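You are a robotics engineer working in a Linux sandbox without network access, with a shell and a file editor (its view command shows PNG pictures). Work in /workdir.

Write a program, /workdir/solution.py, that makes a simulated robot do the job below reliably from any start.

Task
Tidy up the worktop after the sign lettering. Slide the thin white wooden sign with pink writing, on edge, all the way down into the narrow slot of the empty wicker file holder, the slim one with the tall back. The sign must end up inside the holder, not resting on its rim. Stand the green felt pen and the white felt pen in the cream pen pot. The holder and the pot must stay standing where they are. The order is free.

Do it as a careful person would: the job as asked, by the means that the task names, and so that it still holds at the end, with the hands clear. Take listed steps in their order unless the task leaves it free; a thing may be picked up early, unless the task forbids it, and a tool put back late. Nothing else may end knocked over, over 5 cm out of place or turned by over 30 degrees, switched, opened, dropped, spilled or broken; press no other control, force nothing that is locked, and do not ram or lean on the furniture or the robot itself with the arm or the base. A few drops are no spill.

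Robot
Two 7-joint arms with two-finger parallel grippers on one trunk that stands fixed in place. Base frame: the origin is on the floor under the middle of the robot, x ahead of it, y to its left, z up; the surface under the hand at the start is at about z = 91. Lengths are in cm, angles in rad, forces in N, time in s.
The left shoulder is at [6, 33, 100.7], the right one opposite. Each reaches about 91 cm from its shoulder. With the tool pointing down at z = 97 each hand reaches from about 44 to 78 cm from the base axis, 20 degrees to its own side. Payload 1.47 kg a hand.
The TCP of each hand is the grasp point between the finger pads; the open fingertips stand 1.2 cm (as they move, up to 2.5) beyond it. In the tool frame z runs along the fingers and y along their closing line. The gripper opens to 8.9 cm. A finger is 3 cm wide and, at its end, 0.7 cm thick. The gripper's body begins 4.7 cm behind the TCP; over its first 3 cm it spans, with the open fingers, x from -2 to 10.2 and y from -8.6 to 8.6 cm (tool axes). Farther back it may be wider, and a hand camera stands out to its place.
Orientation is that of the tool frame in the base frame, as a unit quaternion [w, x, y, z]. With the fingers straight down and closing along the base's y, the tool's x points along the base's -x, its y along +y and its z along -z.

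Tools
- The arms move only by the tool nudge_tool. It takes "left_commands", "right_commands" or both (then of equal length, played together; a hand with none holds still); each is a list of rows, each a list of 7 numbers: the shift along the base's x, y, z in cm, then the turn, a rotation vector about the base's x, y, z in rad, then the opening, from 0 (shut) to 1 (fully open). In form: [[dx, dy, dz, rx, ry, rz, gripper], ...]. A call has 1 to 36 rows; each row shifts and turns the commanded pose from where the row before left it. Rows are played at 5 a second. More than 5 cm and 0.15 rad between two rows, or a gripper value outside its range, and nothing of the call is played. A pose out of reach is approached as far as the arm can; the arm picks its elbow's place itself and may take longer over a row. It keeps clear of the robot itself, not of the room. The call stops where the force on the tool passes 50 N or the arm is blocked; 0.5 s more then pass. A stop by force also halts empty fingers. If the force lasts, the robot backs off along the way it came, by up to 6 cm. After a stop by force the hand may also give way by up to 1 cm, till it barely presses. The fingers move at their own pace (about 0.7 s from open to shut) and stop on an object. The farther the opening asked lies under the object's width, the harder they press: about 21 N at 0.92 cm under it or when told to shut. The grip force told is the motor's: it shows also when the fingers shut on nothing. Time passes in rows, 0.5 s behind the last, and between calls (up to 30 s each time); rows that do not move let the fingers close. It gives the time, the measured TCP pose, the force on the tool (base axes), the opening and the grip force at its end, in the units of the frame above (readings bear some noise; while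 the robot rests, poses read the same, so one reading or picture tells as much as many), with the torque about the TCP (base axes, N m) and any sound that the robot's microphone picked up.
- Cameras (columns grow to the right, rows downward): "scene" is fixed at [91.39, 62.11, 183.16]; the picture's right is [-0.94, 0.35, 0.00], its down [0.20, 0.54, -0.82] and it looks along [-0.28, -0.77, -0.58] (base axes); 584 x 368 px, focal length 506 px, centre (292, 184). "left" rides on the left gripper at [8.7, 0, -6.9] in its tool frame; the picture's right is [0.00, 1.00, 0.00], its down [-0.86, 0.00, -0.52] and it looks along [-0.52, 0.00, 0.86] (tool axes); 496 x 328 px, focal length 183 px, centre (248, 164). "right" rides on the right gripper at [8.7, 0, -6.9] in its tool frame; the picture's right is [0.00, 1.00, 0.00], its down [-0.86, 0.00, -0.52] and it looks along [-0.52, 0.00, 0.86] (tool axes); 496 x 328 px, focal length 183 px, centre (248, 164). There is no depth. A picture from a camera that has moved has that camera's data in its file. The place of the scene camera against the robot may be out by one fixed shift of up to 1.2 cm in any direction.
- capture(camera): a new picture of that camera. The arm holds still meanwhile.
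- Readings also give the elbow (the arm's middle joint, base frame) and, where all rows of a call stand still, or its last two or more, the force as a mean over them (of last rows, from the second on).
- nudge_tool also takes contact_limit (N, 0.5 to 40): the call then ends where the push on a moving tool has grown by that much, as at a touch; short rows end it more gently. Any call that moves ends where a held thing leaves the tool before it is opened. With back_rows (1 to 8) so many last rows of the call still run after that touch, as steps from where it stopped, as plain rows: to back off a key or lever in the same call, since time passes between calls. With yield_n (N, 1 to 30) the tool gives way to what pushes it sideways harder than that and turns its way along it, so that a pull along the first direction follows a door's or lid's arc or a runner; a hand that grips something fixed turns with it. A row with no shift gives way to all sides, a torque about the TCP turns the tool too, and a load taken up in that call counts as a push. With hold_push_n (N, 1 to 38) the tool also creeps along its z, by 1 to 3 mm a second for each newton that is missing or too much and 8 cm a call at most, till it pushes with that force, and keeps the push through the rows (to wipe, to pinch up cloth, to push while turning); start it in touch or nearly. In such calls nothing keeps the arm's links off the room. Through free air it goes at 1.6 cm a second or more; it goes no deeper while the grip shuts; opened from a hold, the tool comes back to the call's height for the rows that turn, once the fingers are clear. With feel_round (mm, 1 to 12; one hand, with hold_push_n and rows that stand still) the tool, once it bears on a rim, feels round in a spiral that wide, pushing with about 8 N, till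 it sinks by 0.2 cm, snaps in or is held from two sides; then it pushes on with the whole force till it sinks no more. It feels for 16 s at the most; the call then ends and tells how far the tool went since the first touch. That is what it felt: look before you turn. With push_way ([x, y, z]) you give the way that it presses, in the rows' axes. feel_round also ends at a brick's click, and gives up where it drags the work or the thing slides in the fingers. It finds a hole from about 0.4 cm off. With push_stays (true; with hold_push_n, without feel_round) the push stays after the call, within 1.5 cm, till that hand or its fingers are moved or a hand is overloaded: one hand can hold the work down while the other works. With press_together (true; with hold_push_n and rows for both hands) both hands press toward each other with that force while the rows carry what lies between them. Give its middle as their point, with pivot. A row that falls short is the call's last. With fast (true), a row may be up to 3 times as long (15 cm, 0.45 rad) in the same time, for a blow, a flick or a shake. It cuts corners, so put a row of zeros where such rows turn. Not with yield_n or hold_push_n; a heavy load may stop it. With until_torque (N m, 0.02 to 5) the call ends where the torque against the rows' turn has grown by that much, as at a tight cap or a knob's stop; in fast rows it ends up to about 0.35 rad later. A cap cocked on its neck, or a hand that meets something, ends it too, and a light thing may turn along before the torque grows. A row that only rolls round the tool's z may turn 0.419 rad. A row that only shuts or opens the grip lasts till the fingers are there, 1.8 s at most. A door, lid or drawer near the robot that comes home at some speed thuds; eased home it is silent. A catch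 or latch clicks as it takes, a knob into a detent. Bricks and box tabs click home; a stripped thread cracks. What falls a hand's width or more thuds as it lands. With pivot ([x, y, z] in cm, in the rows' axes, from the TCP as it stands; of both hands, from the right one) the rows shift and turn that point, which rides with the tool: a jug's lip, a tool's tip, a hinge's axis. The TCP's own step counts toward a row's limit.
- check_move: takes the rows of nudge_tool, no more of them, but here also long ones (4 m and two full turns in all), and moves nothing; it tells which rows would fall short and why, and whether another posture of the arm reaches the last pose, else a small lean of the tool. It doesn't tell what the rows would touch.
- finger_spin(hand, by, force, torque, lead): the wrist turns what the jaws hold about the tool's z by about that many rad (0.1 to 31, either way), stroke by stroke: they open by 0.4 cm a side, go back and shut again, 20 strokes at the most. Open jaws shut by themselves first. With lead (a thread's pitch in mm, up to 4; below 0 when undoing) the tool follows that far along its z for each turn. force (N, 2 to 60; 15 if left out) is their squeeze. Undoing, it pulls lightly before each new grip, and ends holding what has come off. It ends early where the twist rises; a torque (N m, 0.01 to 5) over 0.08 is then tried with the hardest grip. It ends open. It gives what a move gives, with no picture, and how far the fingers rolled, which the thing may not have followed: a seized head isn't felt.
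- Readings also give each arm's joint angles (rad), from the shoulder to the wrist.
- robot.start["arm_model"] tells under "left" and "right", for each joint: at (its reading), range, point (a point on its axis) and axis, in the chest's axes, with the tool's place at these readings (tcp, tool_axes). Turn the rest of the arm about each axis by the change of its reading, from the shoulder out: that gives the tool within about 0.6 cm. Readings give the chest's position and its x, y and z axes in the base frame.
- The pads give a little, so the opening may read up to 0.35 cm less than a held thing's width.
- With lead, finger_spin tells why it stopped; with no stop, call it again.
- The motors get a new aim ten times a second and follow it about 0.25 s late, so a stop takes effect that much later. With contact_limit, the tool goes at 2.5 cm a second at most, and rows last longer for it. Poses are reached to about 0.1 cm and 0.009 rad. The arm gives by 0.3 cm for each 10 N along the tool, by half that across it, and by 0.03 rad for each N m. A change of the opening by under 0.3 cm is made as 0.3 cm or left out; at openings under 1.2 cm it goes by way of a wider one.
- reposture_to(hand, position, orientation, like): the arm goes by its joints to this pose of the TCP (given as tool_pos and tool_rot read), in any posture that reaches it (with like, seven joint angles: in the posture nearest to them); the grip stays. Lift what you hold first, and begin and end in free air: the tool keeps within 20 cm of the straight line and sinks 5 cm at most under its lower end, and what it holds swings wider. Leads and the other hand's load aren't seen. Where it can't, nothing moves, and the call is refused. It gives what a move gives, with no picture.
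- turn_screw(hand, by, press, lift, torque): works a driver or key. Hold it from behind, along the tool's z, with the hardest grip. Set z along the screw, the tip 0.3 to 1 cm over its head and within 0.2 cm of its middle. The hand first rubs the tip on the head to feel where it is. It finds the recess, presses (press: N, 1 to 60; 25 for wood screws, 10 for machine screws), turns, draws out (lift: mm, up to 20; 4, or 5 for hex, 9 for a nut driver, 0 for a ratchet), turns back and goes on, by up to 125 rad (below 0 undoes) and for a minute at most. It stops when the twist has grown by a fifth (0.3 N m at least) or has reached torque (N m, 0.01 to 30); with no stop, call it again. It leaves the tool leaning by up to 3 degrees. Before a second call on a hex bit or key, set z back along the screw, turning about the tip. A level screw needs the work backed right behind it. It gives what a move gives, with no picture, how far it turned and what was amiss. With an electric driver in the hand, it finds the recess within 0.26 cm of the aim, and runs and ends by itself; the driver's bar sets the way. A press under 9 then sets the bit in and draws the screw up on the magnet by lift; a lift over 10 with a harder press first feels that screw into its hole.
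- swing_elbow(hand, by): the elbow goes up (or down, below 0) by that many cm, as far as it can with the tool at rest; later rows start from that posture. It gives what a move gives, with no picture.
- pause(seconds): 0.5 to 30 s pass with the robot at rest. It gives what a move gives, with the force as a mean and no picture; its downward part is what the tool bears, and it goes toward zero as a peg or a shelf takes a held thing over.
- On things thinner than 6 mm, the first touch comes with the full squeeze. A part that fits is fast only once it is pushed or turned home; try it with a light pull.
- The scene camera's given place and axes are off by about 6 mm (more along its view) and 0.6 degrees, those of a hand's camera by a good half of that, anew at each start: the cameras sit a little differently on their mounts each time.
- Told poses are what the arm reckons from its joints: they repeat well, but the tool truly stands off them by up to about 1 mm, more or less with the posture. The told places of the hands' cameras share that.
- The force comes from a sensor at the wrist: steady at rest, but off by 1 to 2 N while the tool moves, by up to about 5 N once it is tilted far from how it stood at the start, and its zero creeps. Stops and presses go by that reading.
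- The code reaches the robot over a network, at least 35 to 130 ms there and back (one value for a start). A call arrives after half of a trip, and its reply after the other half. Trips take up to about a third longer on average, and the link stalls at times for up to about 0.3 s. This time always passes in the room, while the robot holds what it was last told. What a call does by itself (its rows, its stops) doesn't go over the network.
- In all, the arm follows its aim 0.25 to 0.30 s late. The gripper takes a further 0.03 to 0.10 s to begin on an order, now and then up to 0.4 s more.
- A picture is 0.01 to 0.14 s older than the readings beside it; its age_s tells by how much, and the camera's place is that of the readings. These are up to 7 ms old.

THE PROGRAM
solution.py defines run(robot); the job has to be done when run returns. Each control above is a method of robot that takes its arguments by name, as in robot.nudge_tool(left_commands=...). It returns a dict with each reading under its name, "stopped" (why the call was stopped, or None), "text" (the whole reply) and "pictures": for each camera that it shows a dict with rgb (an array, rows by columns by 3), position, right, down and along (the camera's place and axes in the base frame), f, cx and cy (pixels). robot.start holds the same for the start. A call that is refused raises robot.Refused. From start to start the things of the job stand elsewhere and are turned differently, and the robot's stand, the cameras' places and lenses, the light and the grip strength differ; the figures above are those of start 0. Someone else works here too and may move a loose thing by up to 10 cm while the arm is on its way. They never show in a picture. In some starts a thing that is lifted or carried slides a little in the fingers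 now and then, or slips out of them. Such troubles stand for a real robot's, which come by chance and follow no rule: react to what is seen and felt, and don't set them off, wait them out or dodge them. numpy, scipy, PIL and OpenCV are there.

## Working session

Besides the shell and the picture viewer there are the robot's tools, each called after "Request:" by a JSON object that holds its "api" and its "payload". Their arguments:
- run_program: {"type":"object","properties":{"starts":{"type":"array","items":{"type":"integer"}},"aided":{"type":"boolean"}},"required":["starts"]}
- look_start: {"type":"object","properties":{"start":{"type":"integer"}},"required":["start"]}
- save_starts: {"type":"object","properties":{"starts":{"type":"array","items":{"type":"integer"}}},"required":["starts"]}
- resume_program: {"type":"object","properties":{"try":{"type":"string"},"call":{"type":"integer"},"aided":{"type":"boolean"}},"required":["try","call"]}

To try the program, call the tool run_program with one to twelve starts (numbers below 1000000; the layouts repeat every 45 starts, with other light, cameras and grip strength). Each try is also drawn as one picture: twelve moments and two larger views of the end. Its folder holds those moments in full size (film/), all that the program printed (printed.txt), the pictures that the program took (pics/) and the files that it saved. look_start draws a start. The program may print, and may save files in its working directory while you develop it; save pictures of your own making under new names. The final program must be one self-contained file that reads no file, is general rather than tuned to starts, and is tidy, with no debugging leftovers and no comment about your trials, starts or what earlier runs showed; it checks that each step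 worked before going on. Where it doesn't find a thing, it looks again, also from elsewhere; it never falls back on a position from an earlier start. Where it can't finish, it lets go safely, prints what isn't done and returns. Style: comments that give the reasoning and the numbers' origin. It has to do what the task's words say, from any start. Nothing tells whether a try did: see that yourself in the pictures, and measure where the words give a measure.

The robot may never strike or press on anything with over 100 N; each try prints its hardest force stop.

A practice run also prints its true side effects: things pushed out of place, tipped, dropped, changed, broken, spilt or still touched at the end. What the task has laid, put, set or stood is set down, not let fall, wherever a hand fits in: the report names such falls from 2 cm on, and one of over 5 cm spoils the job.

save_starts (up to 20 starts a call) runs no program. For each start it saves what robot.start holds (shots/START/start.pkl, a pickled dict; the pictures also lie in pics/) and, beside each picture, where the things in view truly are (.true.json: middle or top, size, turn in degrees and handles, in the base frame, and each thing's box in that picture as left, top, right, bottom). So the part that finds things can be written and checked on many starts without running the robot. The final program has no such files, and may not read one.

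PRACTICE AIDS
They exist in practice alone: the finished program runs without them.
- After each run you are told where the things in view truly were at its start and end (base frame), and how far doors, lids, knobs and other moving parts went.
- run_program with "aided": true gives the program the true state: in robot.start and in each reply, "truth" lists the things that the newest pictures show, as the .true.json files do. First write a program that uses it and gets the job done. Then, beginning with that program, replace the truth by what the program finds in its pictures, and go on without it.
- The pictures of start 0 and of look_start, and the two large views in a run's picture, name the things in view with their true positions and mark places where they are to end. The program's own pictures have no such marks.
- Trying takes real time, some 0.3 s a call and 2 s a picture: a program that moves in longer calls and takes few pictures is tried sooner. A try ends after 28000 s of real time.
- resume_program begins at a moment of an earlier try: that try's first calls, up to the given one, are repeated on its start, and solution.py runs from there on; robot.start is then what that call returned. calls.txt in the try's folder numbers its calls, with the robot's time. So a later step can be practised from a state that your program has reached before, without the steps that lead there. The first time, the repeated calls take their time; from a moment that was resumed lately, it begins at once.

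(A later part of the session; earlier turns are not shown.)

View /workdir/dev/m1.png

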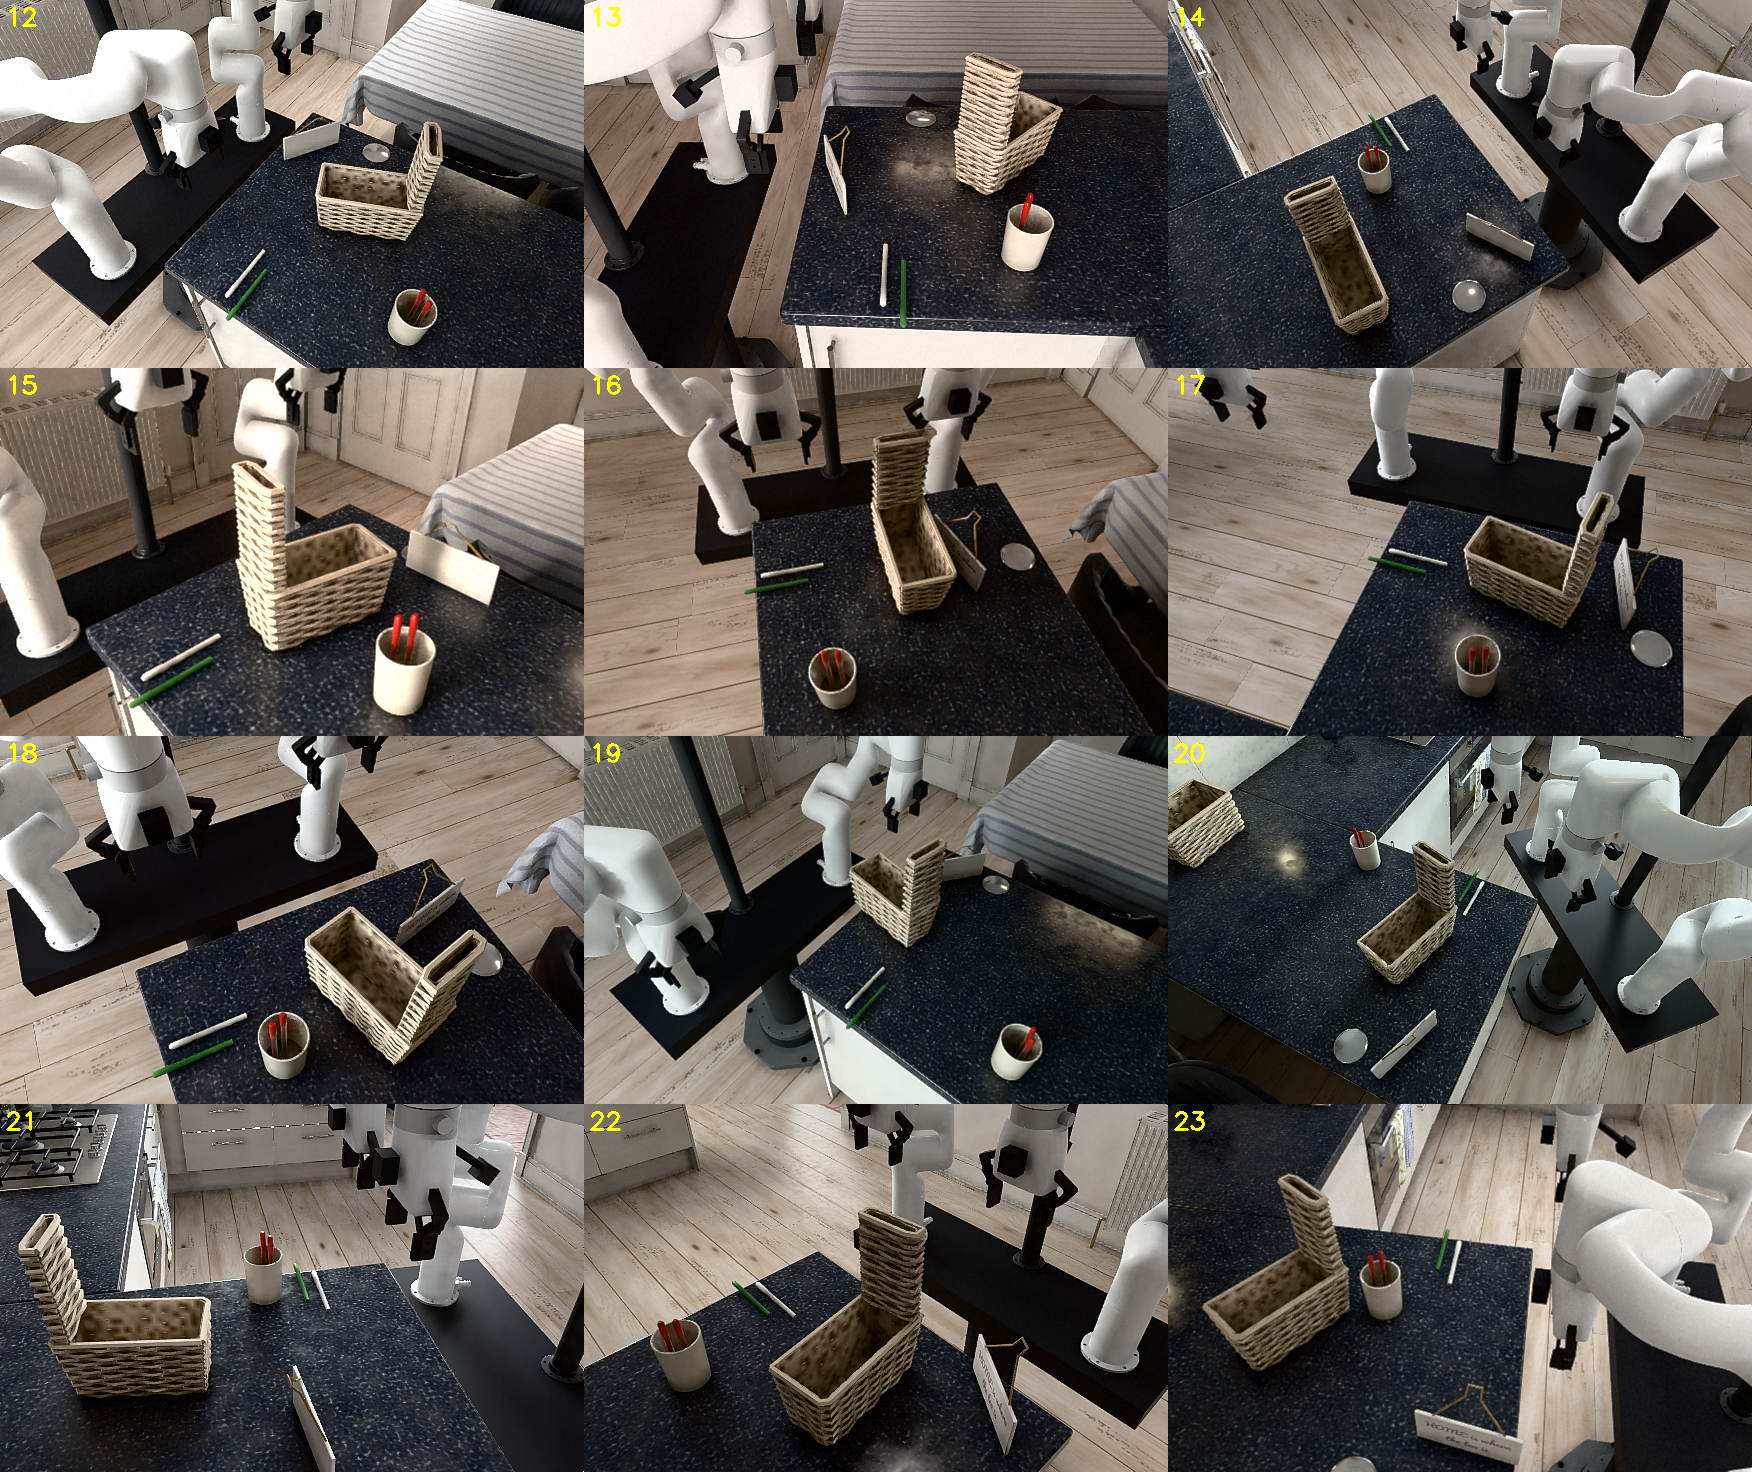

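View /workdir/dev/m2.png

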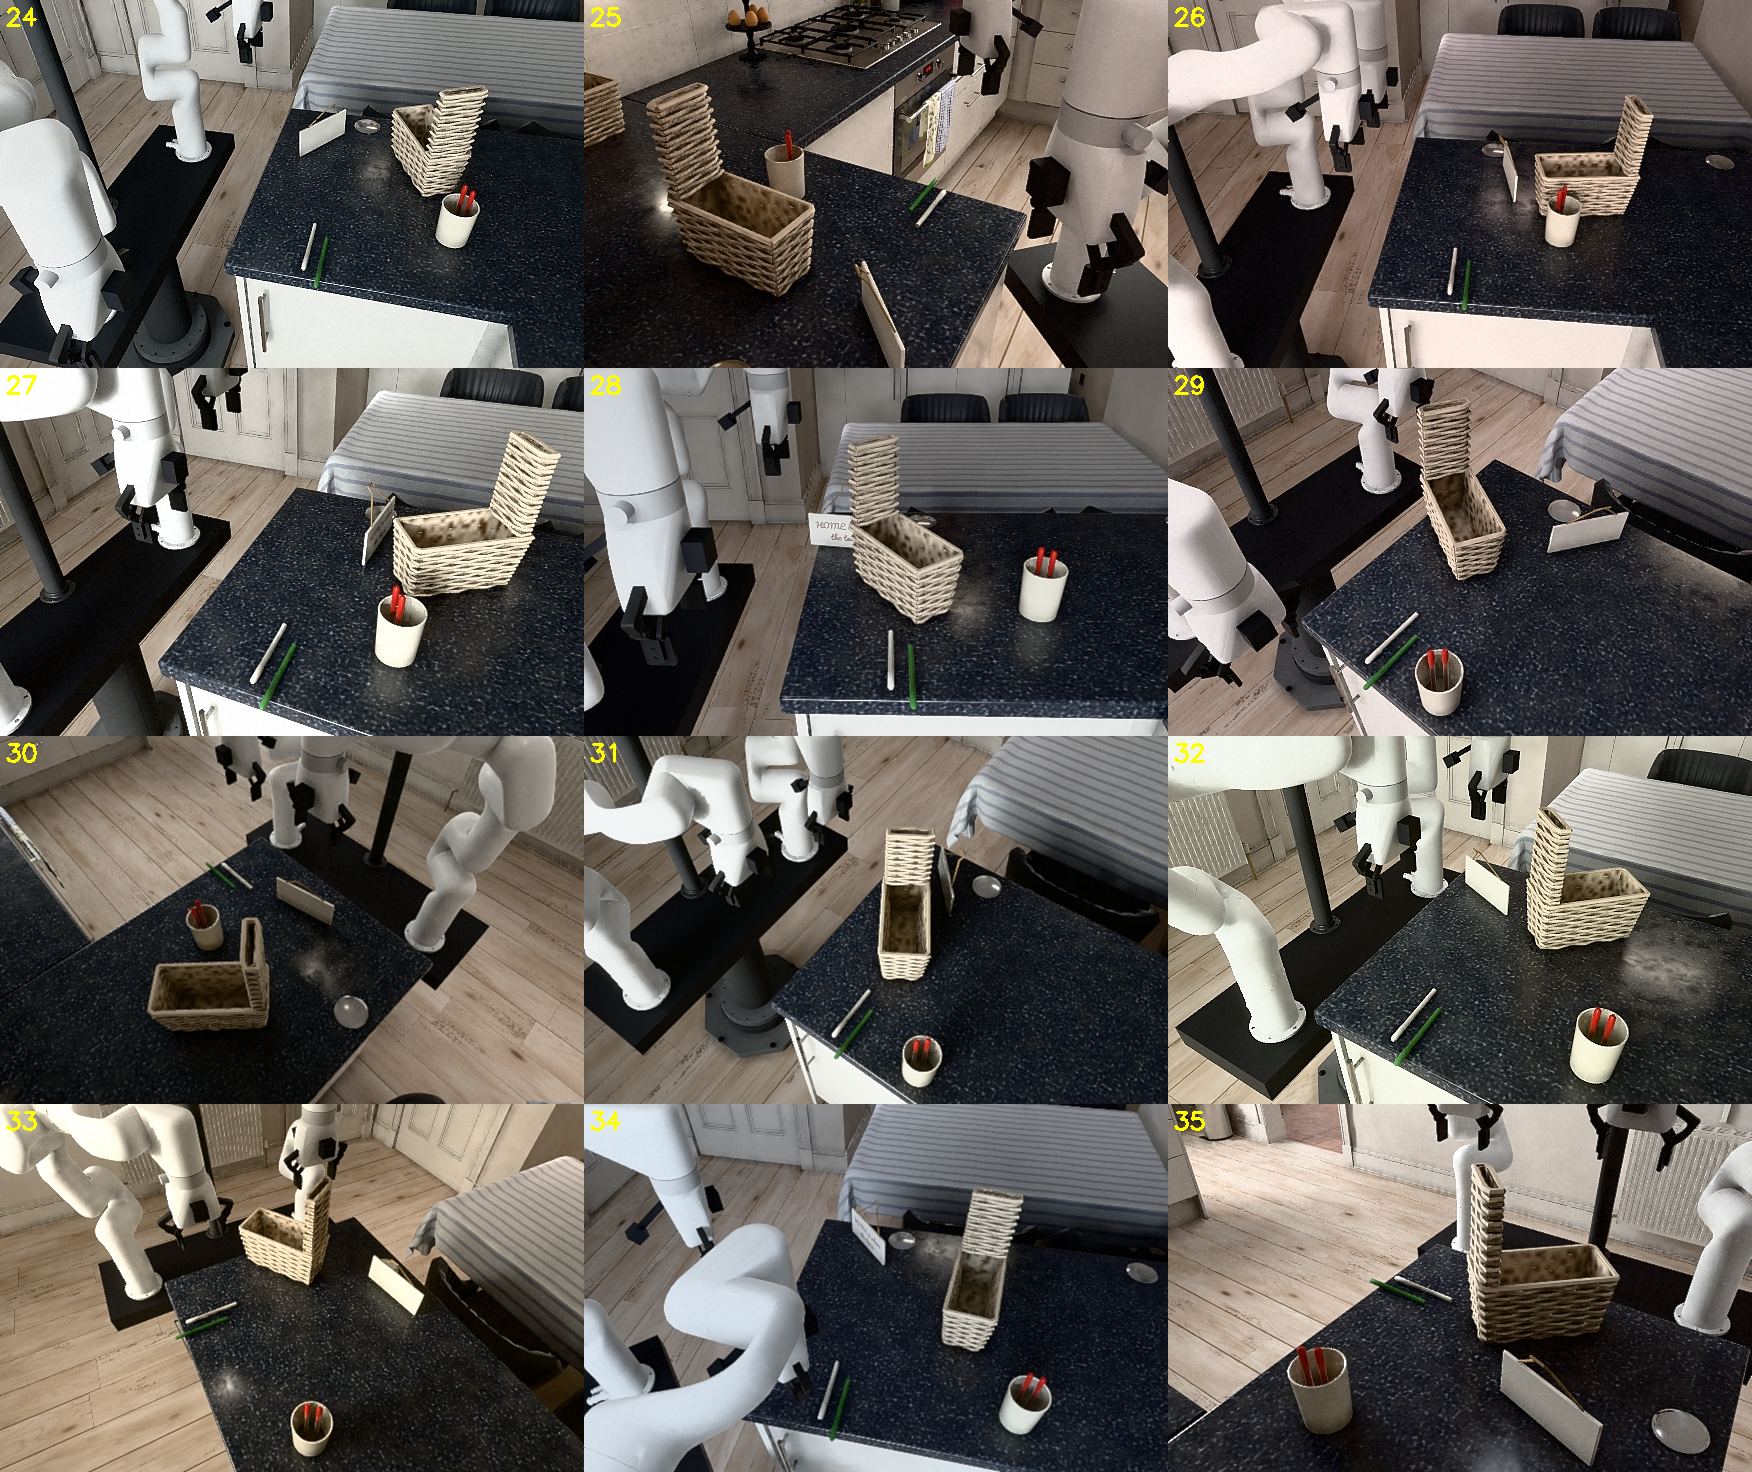

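View /workdir/dev/m3.png

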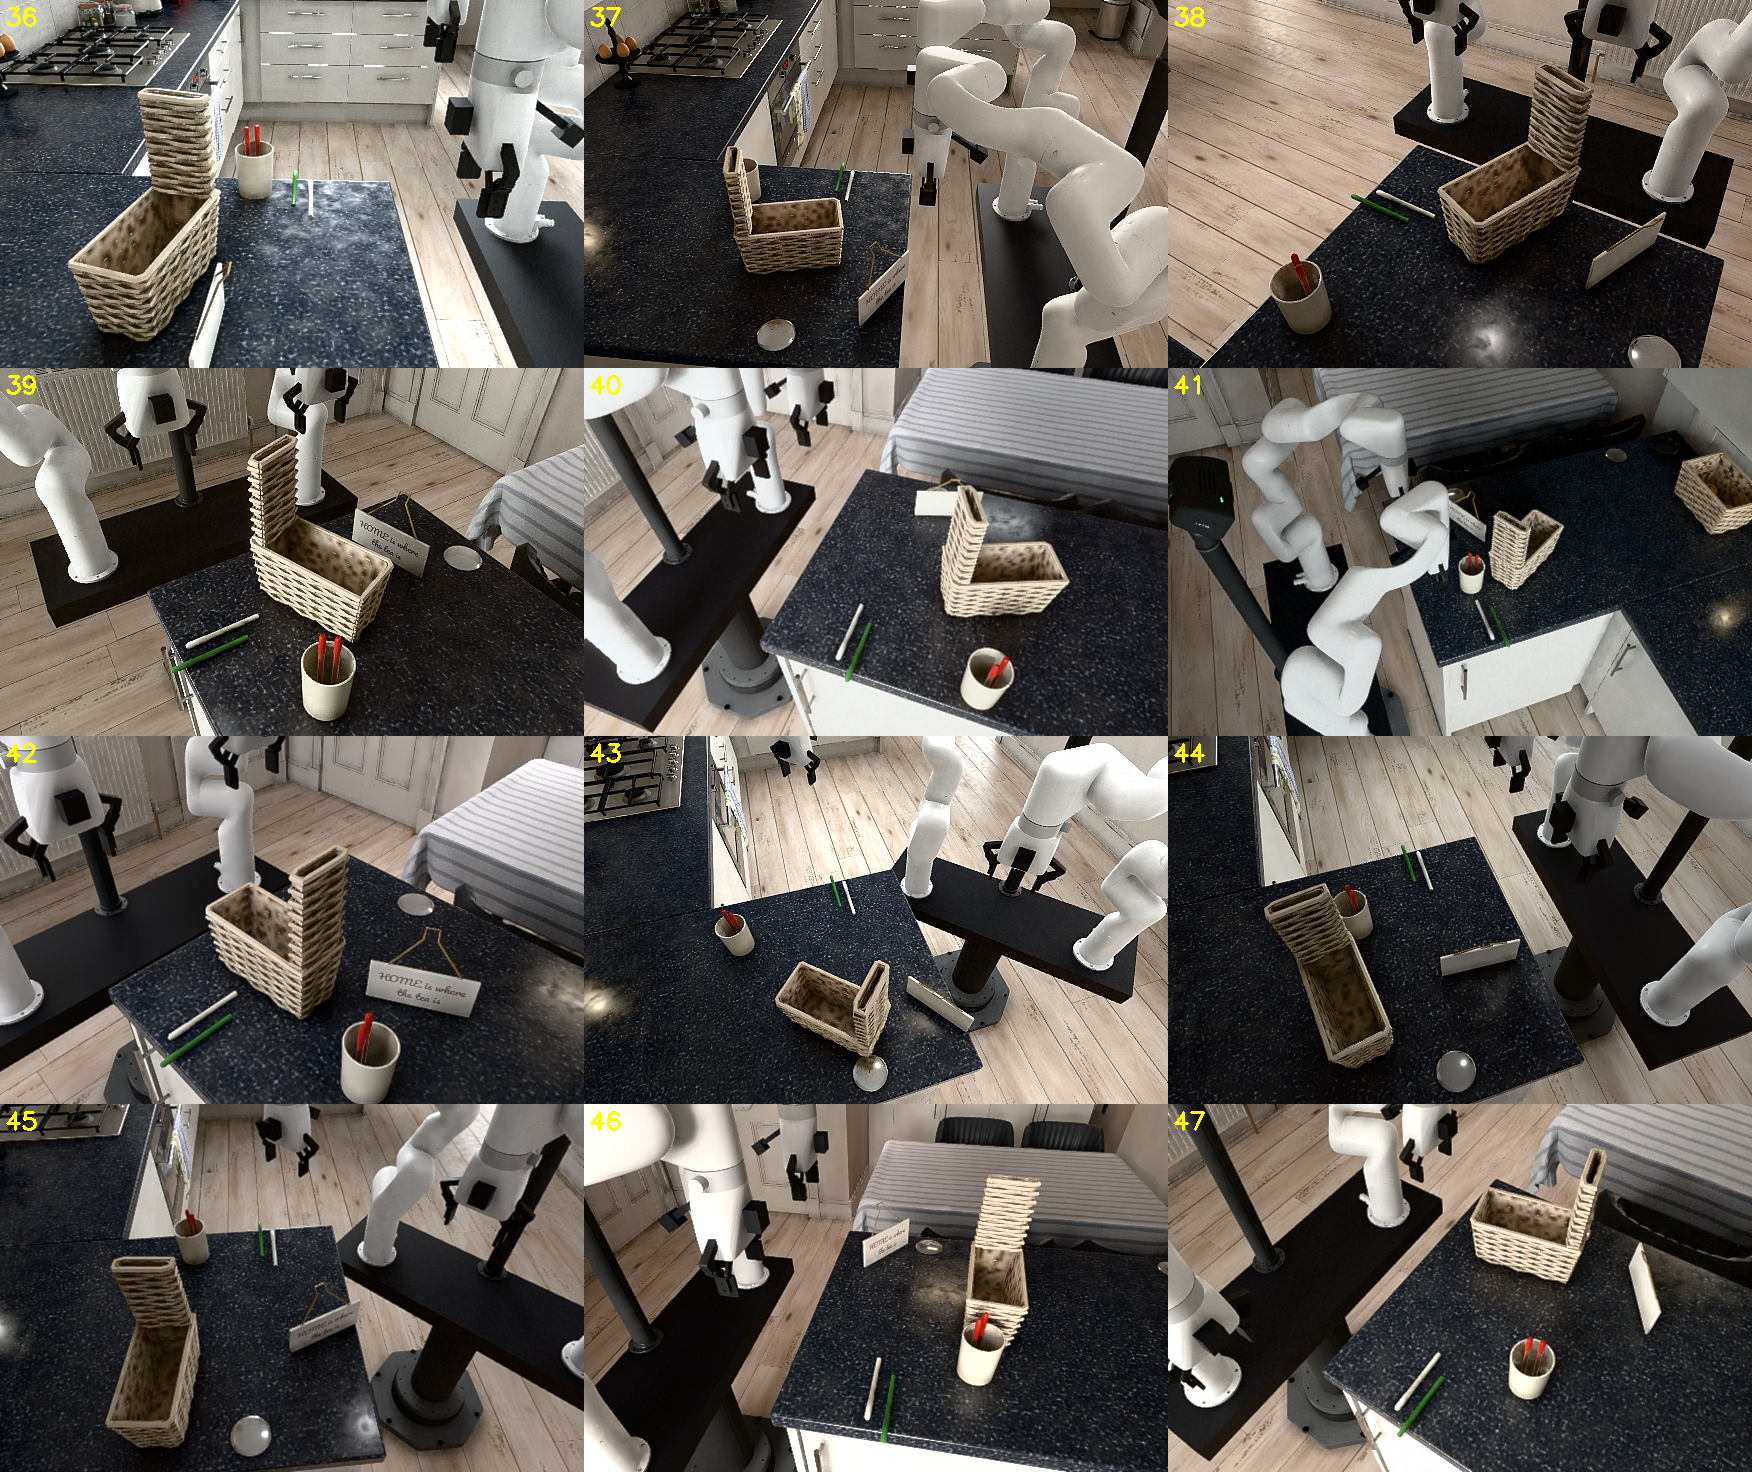

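```bash
cd /workdir; cat > dev/common.py <<'E'
import json,pickle,numpy as np,cv2,os
from PIL import Image
def load(s): return pickle.load(open(f'/workdir/shots/{s}/start.pkl','rb'))
_T={}
def truth(s):
    """things of layout s (merged over the starts with the same layout)"""
    if s in _T: return _T[s]
    out={'lying':[], 'red':[]}
    for k in range(s%45,1000,45):
        if not os.path.exists(f'/workdir/shots/{k}'): continue
        for c in ['scene','right','left']:
            for t in json.load(open(f'/workdir/shots/{k}/pics/000_{c}.true.json'))['things']:
                p=t.get('centre',t.get('top'))
                if t['name']=='leaflet basket': out['holder']=(p[0],p[1],t['yaw'])
                elif t['name'] in('band pot','pen pot'): out['pot']=(p[0],p[1],t['yaw'])
                elif t['name']=='wooden plaque': out['sign']=(p[0],p[1],t['yaw'])
                elif t['name']=='felt pen':
                    key='lying' if t['tilt']>45 else 'red'
                    e=(p[0],p[1],t['yaw'])
                    if e not in out[key]: out[key].append(e)
    _T[s]=out
    return out
def proj(p,P):
    d=np.asarray(P,float)-np.asarray(p['position'])
    z=d@np.asarray(p['along'])
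    return np.stack([p['cx']+p['f']*(d@np.asarray(p['right']))/z,p['cy']+p['f']*(d@np.asarray(p['down']))/z],-1)
def place(pts,x,y,yaw,z=91.):
    c,s=np.cos(np.radians(yaw)),np.sin(np.radians(yaw))
    return np.asarray(pts,float)@np.array([[c,s,0],[-s,c,0],[0,0,1]])+[x,y,z]
def ray(p,u,v):
    d=np.asarray(p['along'])+(u-p['cx'])/p['f']*np.asarray(p['right'])+(v-p['cy'])/p['f']*np.asarray(p['down'])
    return d/np.linalg.norm(d)
def grid(ims,n):
    ims=list(ims)
    while len(ims)%n: ims.append(ims[0]*0)
    return np.vstack([np.hstack(ims[i:i+n]) for i in range(0,len(ims),n)])
def loadpic(path):
    p=json.load(open(path.replace('.png','.json')))
    for k in('position','right','down','along'): p[k]=np.array(p[k])
    p['rgb']=np.array(Image.open(path).convert('RGB'))
    return p
E
python3 - <<'E'
import sys; sys.path.insert(0,'dev')
from common import *
for s in range(45):
    t=truth(s); print(s,t.get('holder'),t.get('sign'),t.get('pot'),t['lying'][:1])
ims=[]
for s,c in [(42,'scene'),(22,'scene'),(13,'scene'),(15,'scene'),(21,'scene'),(16,'left'),(30,'left'),(12,'left')]:
    p=load(s)['pictures'][c]; t=truth(s)
    q=proj(p,place([[0,0,7.5]],*t['sign']))[0]
    r=65
    M=np.array([[3,0,-3*(q[0]-r)],[0,3,-3*(q[1]-r)]])
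    ims.append(cv2.warpAffine(p['rgb'],M,(6*r,6*r),flags=cv2.INTER_CUBIC))
Image.fromarray(grid(ims,4)).save('dev/m.png')
E
```

```text
0 (86.1, -36.6, 129.0) (53.0, -21.8, 158.0) (54.4, -64.0, -142.0) [(38.5, -54.1, -45.0)]
1 (80.1, 8.6, -5.0) (51.7, 30.7, 54.0) (76.7, -9.4, -169.0) [(60.5, -21.0, 0.0)]
2 (53.9, 27.4, -77.0) (79.1, 29.5, 123.0) (69.8, -0.3, 153.0) [(55.5, -16.0, 0.0)]
3 (48.5, 13.6, -2.0) (66.3, 11.8, 166.0) (78.8, -14.0, -38.0) [(60.5, -16.0, 0.0)]
4 None (52.8, 22.4, 139.0) (77.9, -17.7, -6.0) [(60.5, -21.0, 0.0)]
5 (75.6, 20.7, -36.0) (45.6, 23.4, -123.0) (78.0, 0.1, -31.0) [(55.5, -16.0, 0.0)]
6 (53.0, 13.2, -42.0) (77.6, 24.0, 125.0) (82.0, -3.0, 77.0) [(55.5, -16.0, 0.0)]
7 None (51.1, 22.3, 62.0) (81.8, 8.7, 104.0) [(60.5, -11.0, 0.0)]
8 (71.5, 18.9, -155.0) (35.3, 18.1, -144.0) (80.9, -21.0, 112.0) [(50.5, -26.0, 0.0)]
9 (46.9, 13.6, 16.0) (66.1, 18.3, 124.0) (87.1, -4.5, 56.0) [(50.5, -16.0, 0.0)]
10 (59.9, 11.1, 137.0) (67.1, 33.6, 61.0) (84.5, -7.7, 9.0) [(55.5, -16.0, 0.0)]
11 None (66.1, 24.0, -147.0) (68.1, -7.3, 160.0) [(60.5, -16.0, 0.0)]
12 (62.6, 6.7, -68.0) (39.9, 20.0, -122.0) (82.8, -13.7, 96.0) [(50.5, -26.0, 0.0)]
13 (78.1, 16.2, 136.0) (42.1, 7.6, -71.0) (77.8, -11.5, -159.0) [(55.5, -21.0, 0.0)]
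14 (87.6, 14.0, 176.0) (53.0, 23.7, -61.0) (68.9, -10.0, -69.0) [(60.5, -26.0, 0.0)]
15 (54.0, 1.0, 167.0) (64.2, 24.4, -176.0) None [(50.5, -26.0, 0.0)]
16 (47.7, 8.8, 90.0) (47.7, 21.5, 16.0) (71.0, -11.7, -150.0) [(45.5, -21.0, 0.0)]
17 (54.0, 18.1, -12.0) (48.3, 39.9, 10.0) None [(55.5, -11.0, 0.0)]
18 (59.2, 15.9, -75.0) (47.3, 34.4, 105.0) (61.8, -1.9, -113.0) [(55.5, -16.0, 0.0)]
19 (42.9, 15.8, -101.0) (49.9, 39.3, -127.0) None [(55.5, -11.0, 0.0)]
20 (67.8, 4.8, 120.0) (75.3, 32.0, 26.0) (73.1, -32.1, 82.0) [(45.6, -11.7, -45.0)]
21 None (54.1, 21.3, -84.0) (54.0, -18.5, -103.0) [(45.5, -21.0, 0.0)]
22 (65.4, 11.9, 99.0) (49.5, 30.8, 55.0) (84.5, -10.5, 104.0) [(65.5, -21.0, 0.0)]
23 (86.4, 7.3, 146.0) (47.1, 25.5, 172.0) (69.5, -1.6, -2.0) [(60.5, -21.0, 0.0)]
24 None (54.3, 22.5, -127.0) (88.9, -6.6, 86.0) [(60.5, -21.0, 0.0)]
25 None (57.2, -15.0, -88.0) (63.2, -59.4, -144.0) [(35.0, -50.6, -45.0)]
26 None (67.9, 23.8, 100.0) (82.2, 2.2, -169.0) [(60.5, -16.0, 0.0)]
27 None (65.6, 27.6, 83.0) (77.7, -3.4, -101.0) [(60.5, -16.0, 0.0)]
28 (59.3, 9.2, 35.0) (46.5, 29.0, -8.0) (86.0, 2.6, -77.0) [(60.5, -16.0, 0.0)]
29 (51.1, 16.7, 58.0) (75.5, 32.7, -126.0) (72.1, -15.2, 180.0) [(60.5, -16.0, 0.0)]
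30 (72.0, 13.4, 48.0) (38.2, 6.8, -78.0) (61.6, -4.5, -20.0) [(45.5, -21.0, 0.0)]
31 (60.8, 11.7, 32.0) (62.1, 33.6, -51.0) (82.0, -14.4, 179.0) [(65.5, -16.0, 0.0)]
32 (61.1, 12.9, 132.0) (35.1, 13.2, 153.0) (74.4, -21.1, -51.0) [(45.5, -31.0, 0.0)]
33 (33.5, 9.4, -57.0) (59.3, 29.2, -172.0) (82.8, -9.3, -174.0) [(45.5, -21.0, 0.0)]
34 (86.2, -7.0, -51.0) (80.4, 28.6, -93.0) (75.6, -33.6, 79.0) [(45.6, -11.7, -45.0)]
35 (49.0, 6.7, -138.0) (71.4, 17.6, -108.0) (85.7, -9.9, 73.0) [(55.5, -21.0, 0.0)]
36 (81.1, 11.4, 164.0) (69.3, 23.8, 88.0) (68.9, -20.3, -20.0) [(60.5, -21.0, 0.0)]
37 (66.6, 12.6, -76.0) (44.7, 22.8, -121.0) (85.2, -10.3, 30.0) [(60.5, -21.0, 0.0)]
38 (51.6, 8.3, 67.0) (50.6, 32.1, -25.0) (85.8, -11.9, -166.0) [(60.5, -16.0, 0.0)]
39 (59.3, 1.8, 112.0) (55.7, 23.1, 15.0) (77.8, -8.8, -174.0) [(60.5, -21.0, 0.0)]
40 None (69.5, 26.2, -162.0) (85.9, -21.0, 7.0) [(60.5, -21.0, 0.0)]
41 (71.8, 4.1, 120.0) (60.3, 25.5, -63.0) (52.6, 1.8, 94.0) [(55.5, -16.0, 0.0)]
42 (53.5, 3.3, -88.0) (75.8, 17.6, 28.0) (79.8, -2.6, -118.0) [(55.5, -16.0, 0.0)]
43 (71.5, -26.8, 3.0) (58.7, -6.5, -99.0) (65.4, -63.7, -127.0) [(35.0, -50.6, -45.0)]
44 (82.2, 17.1, -171.0) (52.7, 16.5, -4.0) (77.5, -4.9, -120.0) [(60.5, -21.0, 0.0)]
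```

View /workdir/dev/m.png

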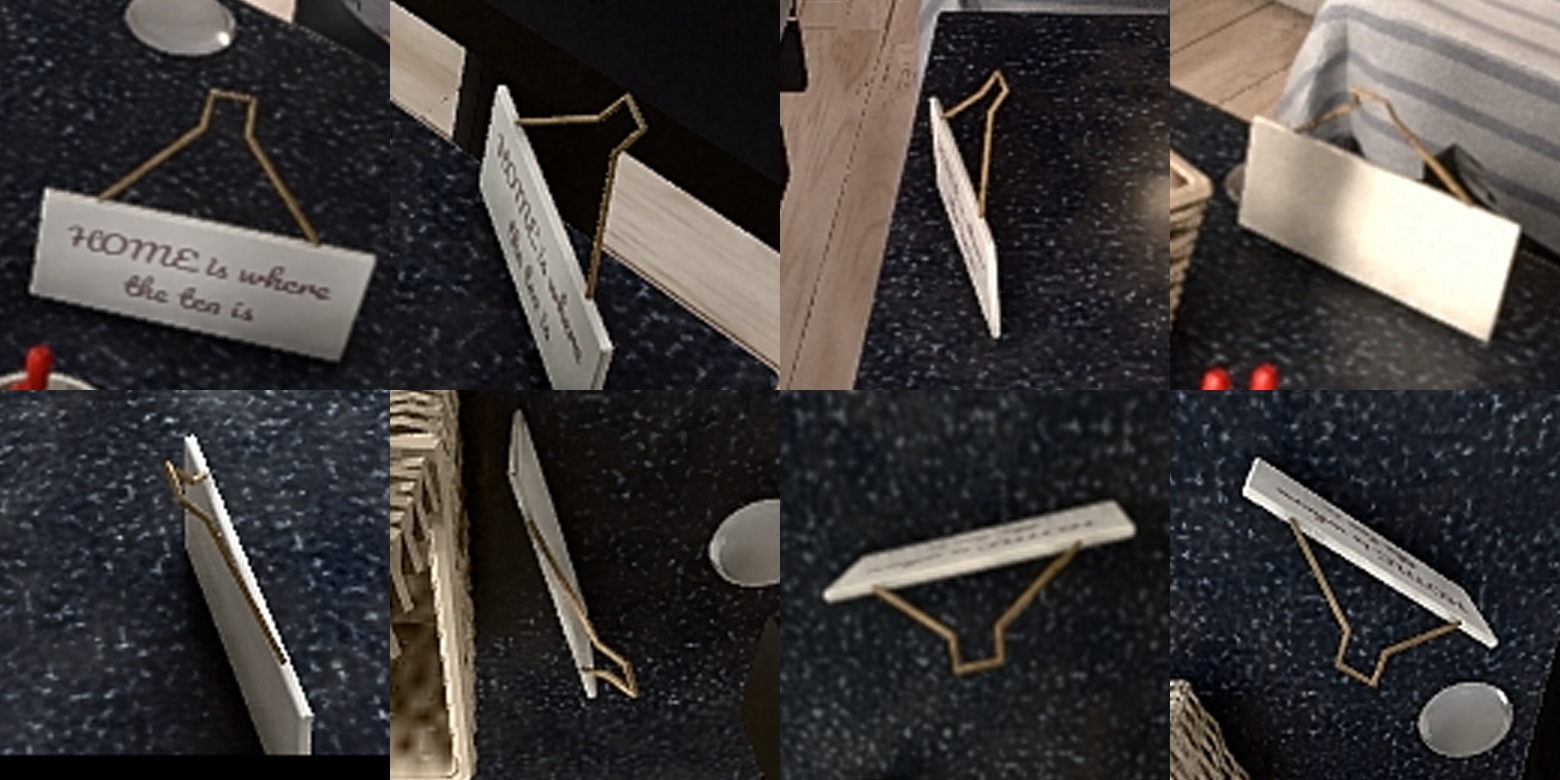

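```bash
cd /workdir; python3 - <<'E'
import sys; sys.path.insert(0,'dev')
from common import *
obs={
(42,'scene'):dict(TL=(47,188),TR=(376,254),BR=(340,360),BL=(30,292),bL=(101,198),kL=(205,130),tL=(214,92),tR=(253,98),kR=(249,136),bR=(318,243)),
(22,'scene'):dict(TL=(108,88),TR=(213,348),BL=(90,190),bL=(128,121),kL=(215,117),tL=(238,96),tR=(255,128),kR=(224,153),bR=(201,297)),
(30,'left'):dict(TR=(45,205),TL=(355,138),BR=(85,165),BL=(335,112),bR=(97,200),kR=(173,248),tR=(177,280),tL=(220,272),kL=(218,240),bL=(298,154)),
(12,'left'):dict(TR=(76,98),TL=(327,252),BR=(87,68),BL=(292,197),bR=(122,130),kR=(177,243),tR=(168,274),tL=(204,292),kL=(211,262),bL=(288,234)),
}
for k in ['TL','TR','BL','BR','bL','kL','tL','tR','kR','bR']:
    A=np.zeros((3,3));b=np.zeros(3);L=[]
    for (s,c),o in obs.items():
        if k not in o: continue
        p=load(s)['pictures'][c]; t=truth(s)
        q=proj(p,place([[0,0,7.5]],*t['sign']))[0]
        d=ray(p,q[0]-65+o[k][0]/3,q[1]-65+o[k][1]/3)
        x,y,yaw=t['sign']; 
        d=place(d,0,0,-yaw,0); O=place(p['position']-[x,y,91],0,0,-yaw,0)
        M=np.eye(3)-np.outer(d,d); A+=M;b+=M@O;L.append((M,O))
    X=np.linalg.solve(A,b); print(k,X.round(2),[round(float(np.linalg.norm(M@(X-O))),2) for M,O in L])
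ims=[]
for s,c in [(2,'scene'),(35,'scene'),(18,'scene'),(22,'scene'),(10,'scene'),(31,'scene')]:
    p=load(s)['pictures'][c]; t=truth(s)
    q=proj(p,place([[0,0,15]],*t['holder']))[0]
    r=110;k=2.4
    M=np.array([[k,0,-k*(q[0]-r)],[0,k,-k*(q[1]-r)]])
    ims.append(cv2.warpAffine(p['rgb'],M,(528,528),flags=cv2.INTER_CUBIC))
Image.fromarray(grid(ims,3)).save('dev/m.png')
E
```

```text
TL [-9.13 -1.53  7.16] [0.74, 0.66, 0.56, 0.65]
TR [ 9.32 -1.53  7.3 ] [0.88, 0.66, 0.52, 0.46]
BL [-9.23 -1.47 -2.19] [0.74, 0.48, 0.49, 0.56]
BR [ 9.53 -1.21 -2.34] [0.91, 0.48, 0.49]
bL [-5.99 -1.35  7.35] [0.83, 0.51, 0.45, 0.7]
kL [-1.06  0.99 12.26] [0.89, 0.38, 0.4, 0.61]
tL [-0.97  1.95 14.11] [0.78, 0.55, 0.46, 0.65]
tR [ 1.22  2.05 14.05] [0.71, 0.54, 0.37, 0.64]
kR [ 1.32  0.85 12.38] [0.85, 0.63, 0.43, 0.73]
bR [ 6.22 -1.19  7.07] [0.9, 0.51, 0.53, 0.43]
```

View /workdir/dev/m.png

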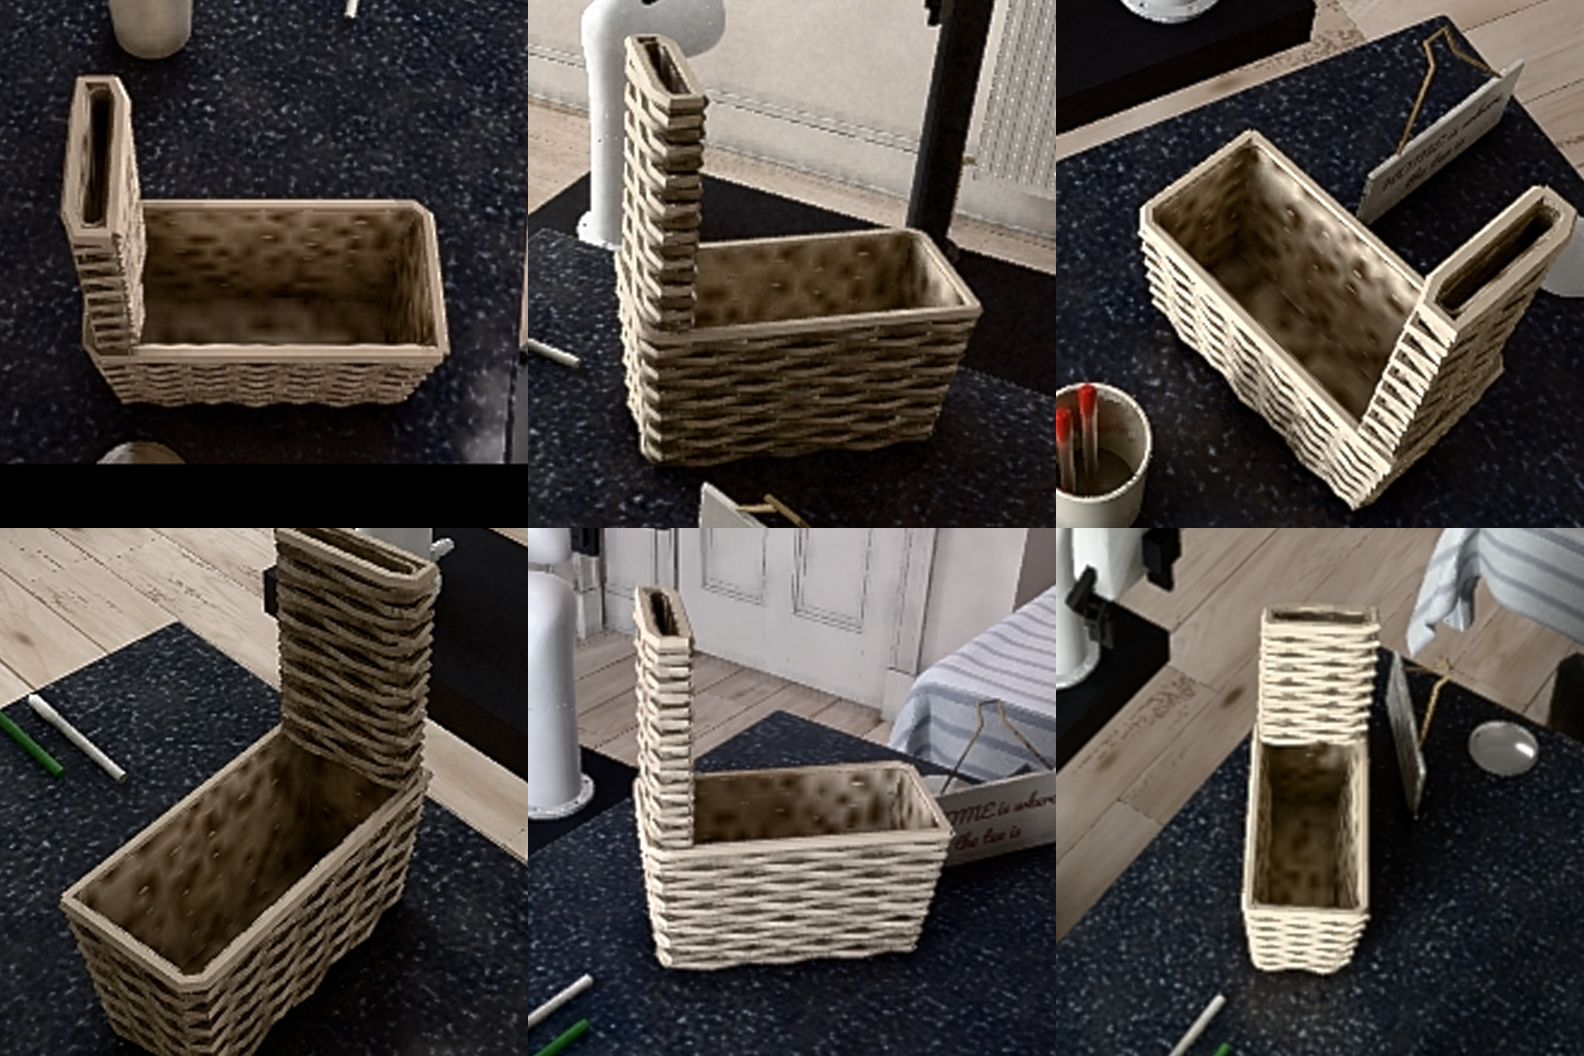

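```bash
cd /workdir; cat > dev/base.py <<'E'
import numpy as np, pickle, time
from scipy.spatial.transform import Rotation as Rot
def q2R(q): return Rot.from_quat([q[1],q[2],q[3],q[0]]).as_matrix()
def R2q(R):
    q=Rot.from_matrix(R).as_quat(); return [q[3],q[0],q[1],q[2]]
def Rz(d): return Rot.from_euler('z',d,degrees=True).as_matrix()
def Ry(d): return Rot.from_euler('y',d,degrees=True).as_matrix()
def Rx(d): return Rot.from_euler('x',d,degrees=True).as_matrix()
DOWN=np.diag([-1.,1,-1])
class B:
    def __init__(s,robot):
        s.r=robot; s.st=robot.start; s.g={'left':1.,'right':1.}; s.log=[]
    def pose(s,h): return np.array(s.st[h+'_tool_pos'],float),q2R(s.st[h+'_tool_rot'])
    def go(s,h,p=None,R=None,g=None,step=4.,tail=1,**kw):
        p0,R0=s.pose(h)
        p=p0 if p is None else np.array(p,float); R=R0 if R is None else R
        if g is not None: s.g[h]=g
        rv=Rot.from_matrix(R@R0.T).as_rotvec(); d=p-p0
        n=max(1,int(np.ceil(max(np.linalg.norm(d)/step,np.linalg.norm(rv)/0.14))))
        rows=[[*(d/n),*(rv/n),s.g[h]]]*n+[[0,0,0,0,0,0,s.g[h]]]*tail
        for i in range(0,len(rows),36):
            s.st=s.r.nudge_tool(**{h+'_commands':[list(map(float,r)) for r in rows[i:i+36]]},**kw)
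        p1,R1=s.pose(h)
        print('go',h,p.round(1),'err',(p1-p).round(2),round(np.degrees(Rot.from_matrix(R1@R.T).magnitude()),2),'F',s.st[h+'_contact_force'],'open',s.st[h+'_opening'],s.st[h+'_grasp_force'],s.st['stopped'],list(s.st.get('pictures',{})))
        return s.st
    def cap(s,c):
        r=s.r.capture(camera=c); s.log.append(r); return r
def find(st,name):
    return [t for t in st['truth'] if t['name']==name]
E
cat > dev/x1.py <<'E'
def run(robot):
    b=B(robot)
    print(robot.start.get('truth'))
    h='left'
    sp=np.array([39.9,20.0,91]); S=Rz(-122)
    b.go(h,[35.6,16.3,128])
    print(b.st['text']); print(b.st.keys())
    def look(target,R,dist):
        cam=np.array([8.7,0,-6.9]); al=np.array([-0.5166,0,0.8562])
        b.go(h,np.array(target)-R@(cam+al*dist),R); r=b.cap(h)
    for yaw in (-32,-77,13):
        look(sp+[0,0,8],Rz(yaw)@DOWN,30)
    r=b.cap('scene'); print(r['text'])
    # grip the neck of the hanger across its width
    neck=sp+S@[0,1.4,14.2]
    R=Rz(-32)@DOWN
    b.go(h,neck+[0,0,10],R,g=0.6); b.cap(h)
    b.go(h,neck+[0,0,1.0],R,contact_limit=3); b.cap(h); b.cap('scene')
    b.go(h,g=0.0,tail=4); b.cap(h); print(b.st['text'])
    b.go(h,b.pose(h)[0]+[0,0,6],tail=3); b.cap(h); b.cap('scene');print(b.st['text'])
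    b.go(h,b.pose(h)[0]+[0,0,-6.5],step=1,contact_limit=2); b.cap(h)
    b.go(h,g=0.6,tail=4); 
    b.go(h,b.pose(h)[0]+[0,0,14]); b.cap(h); b.cap('scene')
    hp=np.array([62.6,6.7,91])
    b.go(h,[42,20,135],g=1)
    for yaw,pitch in ((22,0),(-30,0),(60,0),(22,-30)):
        look(hp+[0,0,12],Rz(yaw)@Ry(pitch)@DOWN,36)
    pickle.dump(b.log,open('log.pkl','wb'))
E
cat dev/base.py dev/x1.py > solution.py
```

```text
(no output)
```

Request:
{"api": "run_program", "payload": {"starts": [12], "aided": true}}

```text
start 12: the program ran to its end; ended at 32 s after 33 calls; force stops 0; side effects: none; picture: runs/005_start12/film.png
truly, at the start (base frame, cm): felt pen middle [50.5, -26.0, 91.5], turned 0.0 degrees; band pot top [82.8, -13.7, 91.4], turned 96.0 degrees; felt pen middle [47.0, -22.1, 91.5], turned 0.0 degrees; wooden plaque middle [39.9, 20.0, 98.7], turned -122.0 degrees; leaflet basket middle [62.6, 6.7, 105.8], turned -68.0 degrees
truly, at the end (base frame, cm): felt pen middle [50.5, -26.0, 91.5], turned 0.0 degrees; band pot top [82.8, -13.7, 91.4], turned 96.0 degrees; felt pen middle [47.0, -22.1, 91.5], turned 0.0 degrees; wooden plaque middle [47.9, 13.8, 91.3], turned -127.0 degrees; leaflet basket middle [62.6, 6.7, 105.8], turned -68.0 degrees
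.038, 2.129, -2.33]
left_elbow: [27.52, 51.69, 109.3]
right_tool_pos: [34.94, -17.68, 115.94]
right_tool_rot: [0.0, 0.0, 1.0, 0.0]
right_contact_force: [-0.1, -0.1, -0.1]
right_mean force: [-0.17, -0.26, -0.06]
right_torque: [0.01, -0.01, 0.0]
right_opening: 8.88
right_grasp_force: 0.0
right_joint angles: [1.215, -0.539, -0.476, 1.911, -0.241, 1.716, -2.379]
right_elbow: [4.41, -44.19, 128.2]
left joints allow a turn about the tool's z of: [0.873, -6.283]
chest position: [-0.0, -0.01, 100.69]
chest axes: [[1.0, 0.0, 0.0], [0.0, 1.0, 0.0], [0.0, 0.0, 1.0]]
go left [ 41.1  19.2 112.3] err [-0.04  0.05 -0.03] 0.11 F [0.5, -0.1, -0.1] open 1.68 0.0 stopped in row 4 (left hand): the held thing left the tool; the commanded pose is now the measured one []
t: 18.0
left_tool_pos: [41.02, 19.28, 112.24]
left_tool_rot: [0.002, 0.274, 0.962, -0.002]
left_contact_force: [0.5, -0.1, -0.1]
left_mean force: [0.59, 0.13, 0.86]
left_torque: [0.02, 0.08, 0.0]
left_opening: 1.68
left_grasp_force: 0.0
left_joint angles: [2.342, -1.267, -0.771, 1.812, -0.976, 2.199, -2.354]
left_elbow: [27.31, 49.7, 113.0]
right_tool_pos: [34.94, -17.68, 115.94]
right_tool_rot: [0.0, 0.0, 1.0, 0.0]
right_contact_force: [-0.3, -0.1, -0.2]
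right_mean force: [-0.09, -0.16, -0.17]
right_torque: [0.01, -0.04, 0.01]
right_opening: 8.88
right_grasp_force: 0.1
right_joint angles: [1.215, -0.539, -0.476, 1.909, -0.241, 1.716, -2.379]
right_elbow: [4.41, -44.19, 128.2]
left joints allow a turn about the tool's z of: [0.873, -6.283]
chest position: [-0.0, -0.01, 100.69]
chest axes: [[1.0, 0.0, 0.0], [0.0, 1.0, 0.0], [0.0, 0.0, 1.0]]
stopped in row 4 (left hand): the held thing left the tool; the commanded pose is now the measured one
go left [ 41.   19.3 105.7] err [-0.03 -0.05 -0.01] 0.0 F [0.5, 0.2, 0.3] open 0.0 17.1 None []
go left [ 41.   19.2 105.7] err [ 0.01 -0.01  0.01] 0.0 F [0.5, 0.2, 0.1] open 5.32 0.0 None []
go left [ 41.   19.2 119.7] err [0.02 0.03 0.04] 0.14 F [0.3, 0.1, -0.3] open 5.32 0.0 None []
go left [ 42.  20. 135.] err [-0.27 -0.02 -1.86] 0.34 F [0.3, 0.4, -0.1] open 8.88 0.0 None []
go left [ 53.4   3.  126.9] err [-10.52  15.28   5.39] 48.35 F [-0.1, -0.1, 0.0] open 8.88 0.1 None []
go left [ 54.   11.6 126.9] err [-10.12   6.01   4.81] 3.13 F [0.3, 0.1, -0.5] open 8.88 0.0 None []
go left [ 57.7  -1.9 126.9] err [-13.22  18.67   4.43] 82.85 F [0.1, 0.1, -0.3] open 8.88 0.0 None []
go left [ 43.6  -1.  118.8] err [-0.01  0.01 -0.07] 0.2 F [0.1, -0.1, -0.2] open 8.88 0.0 None []
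```

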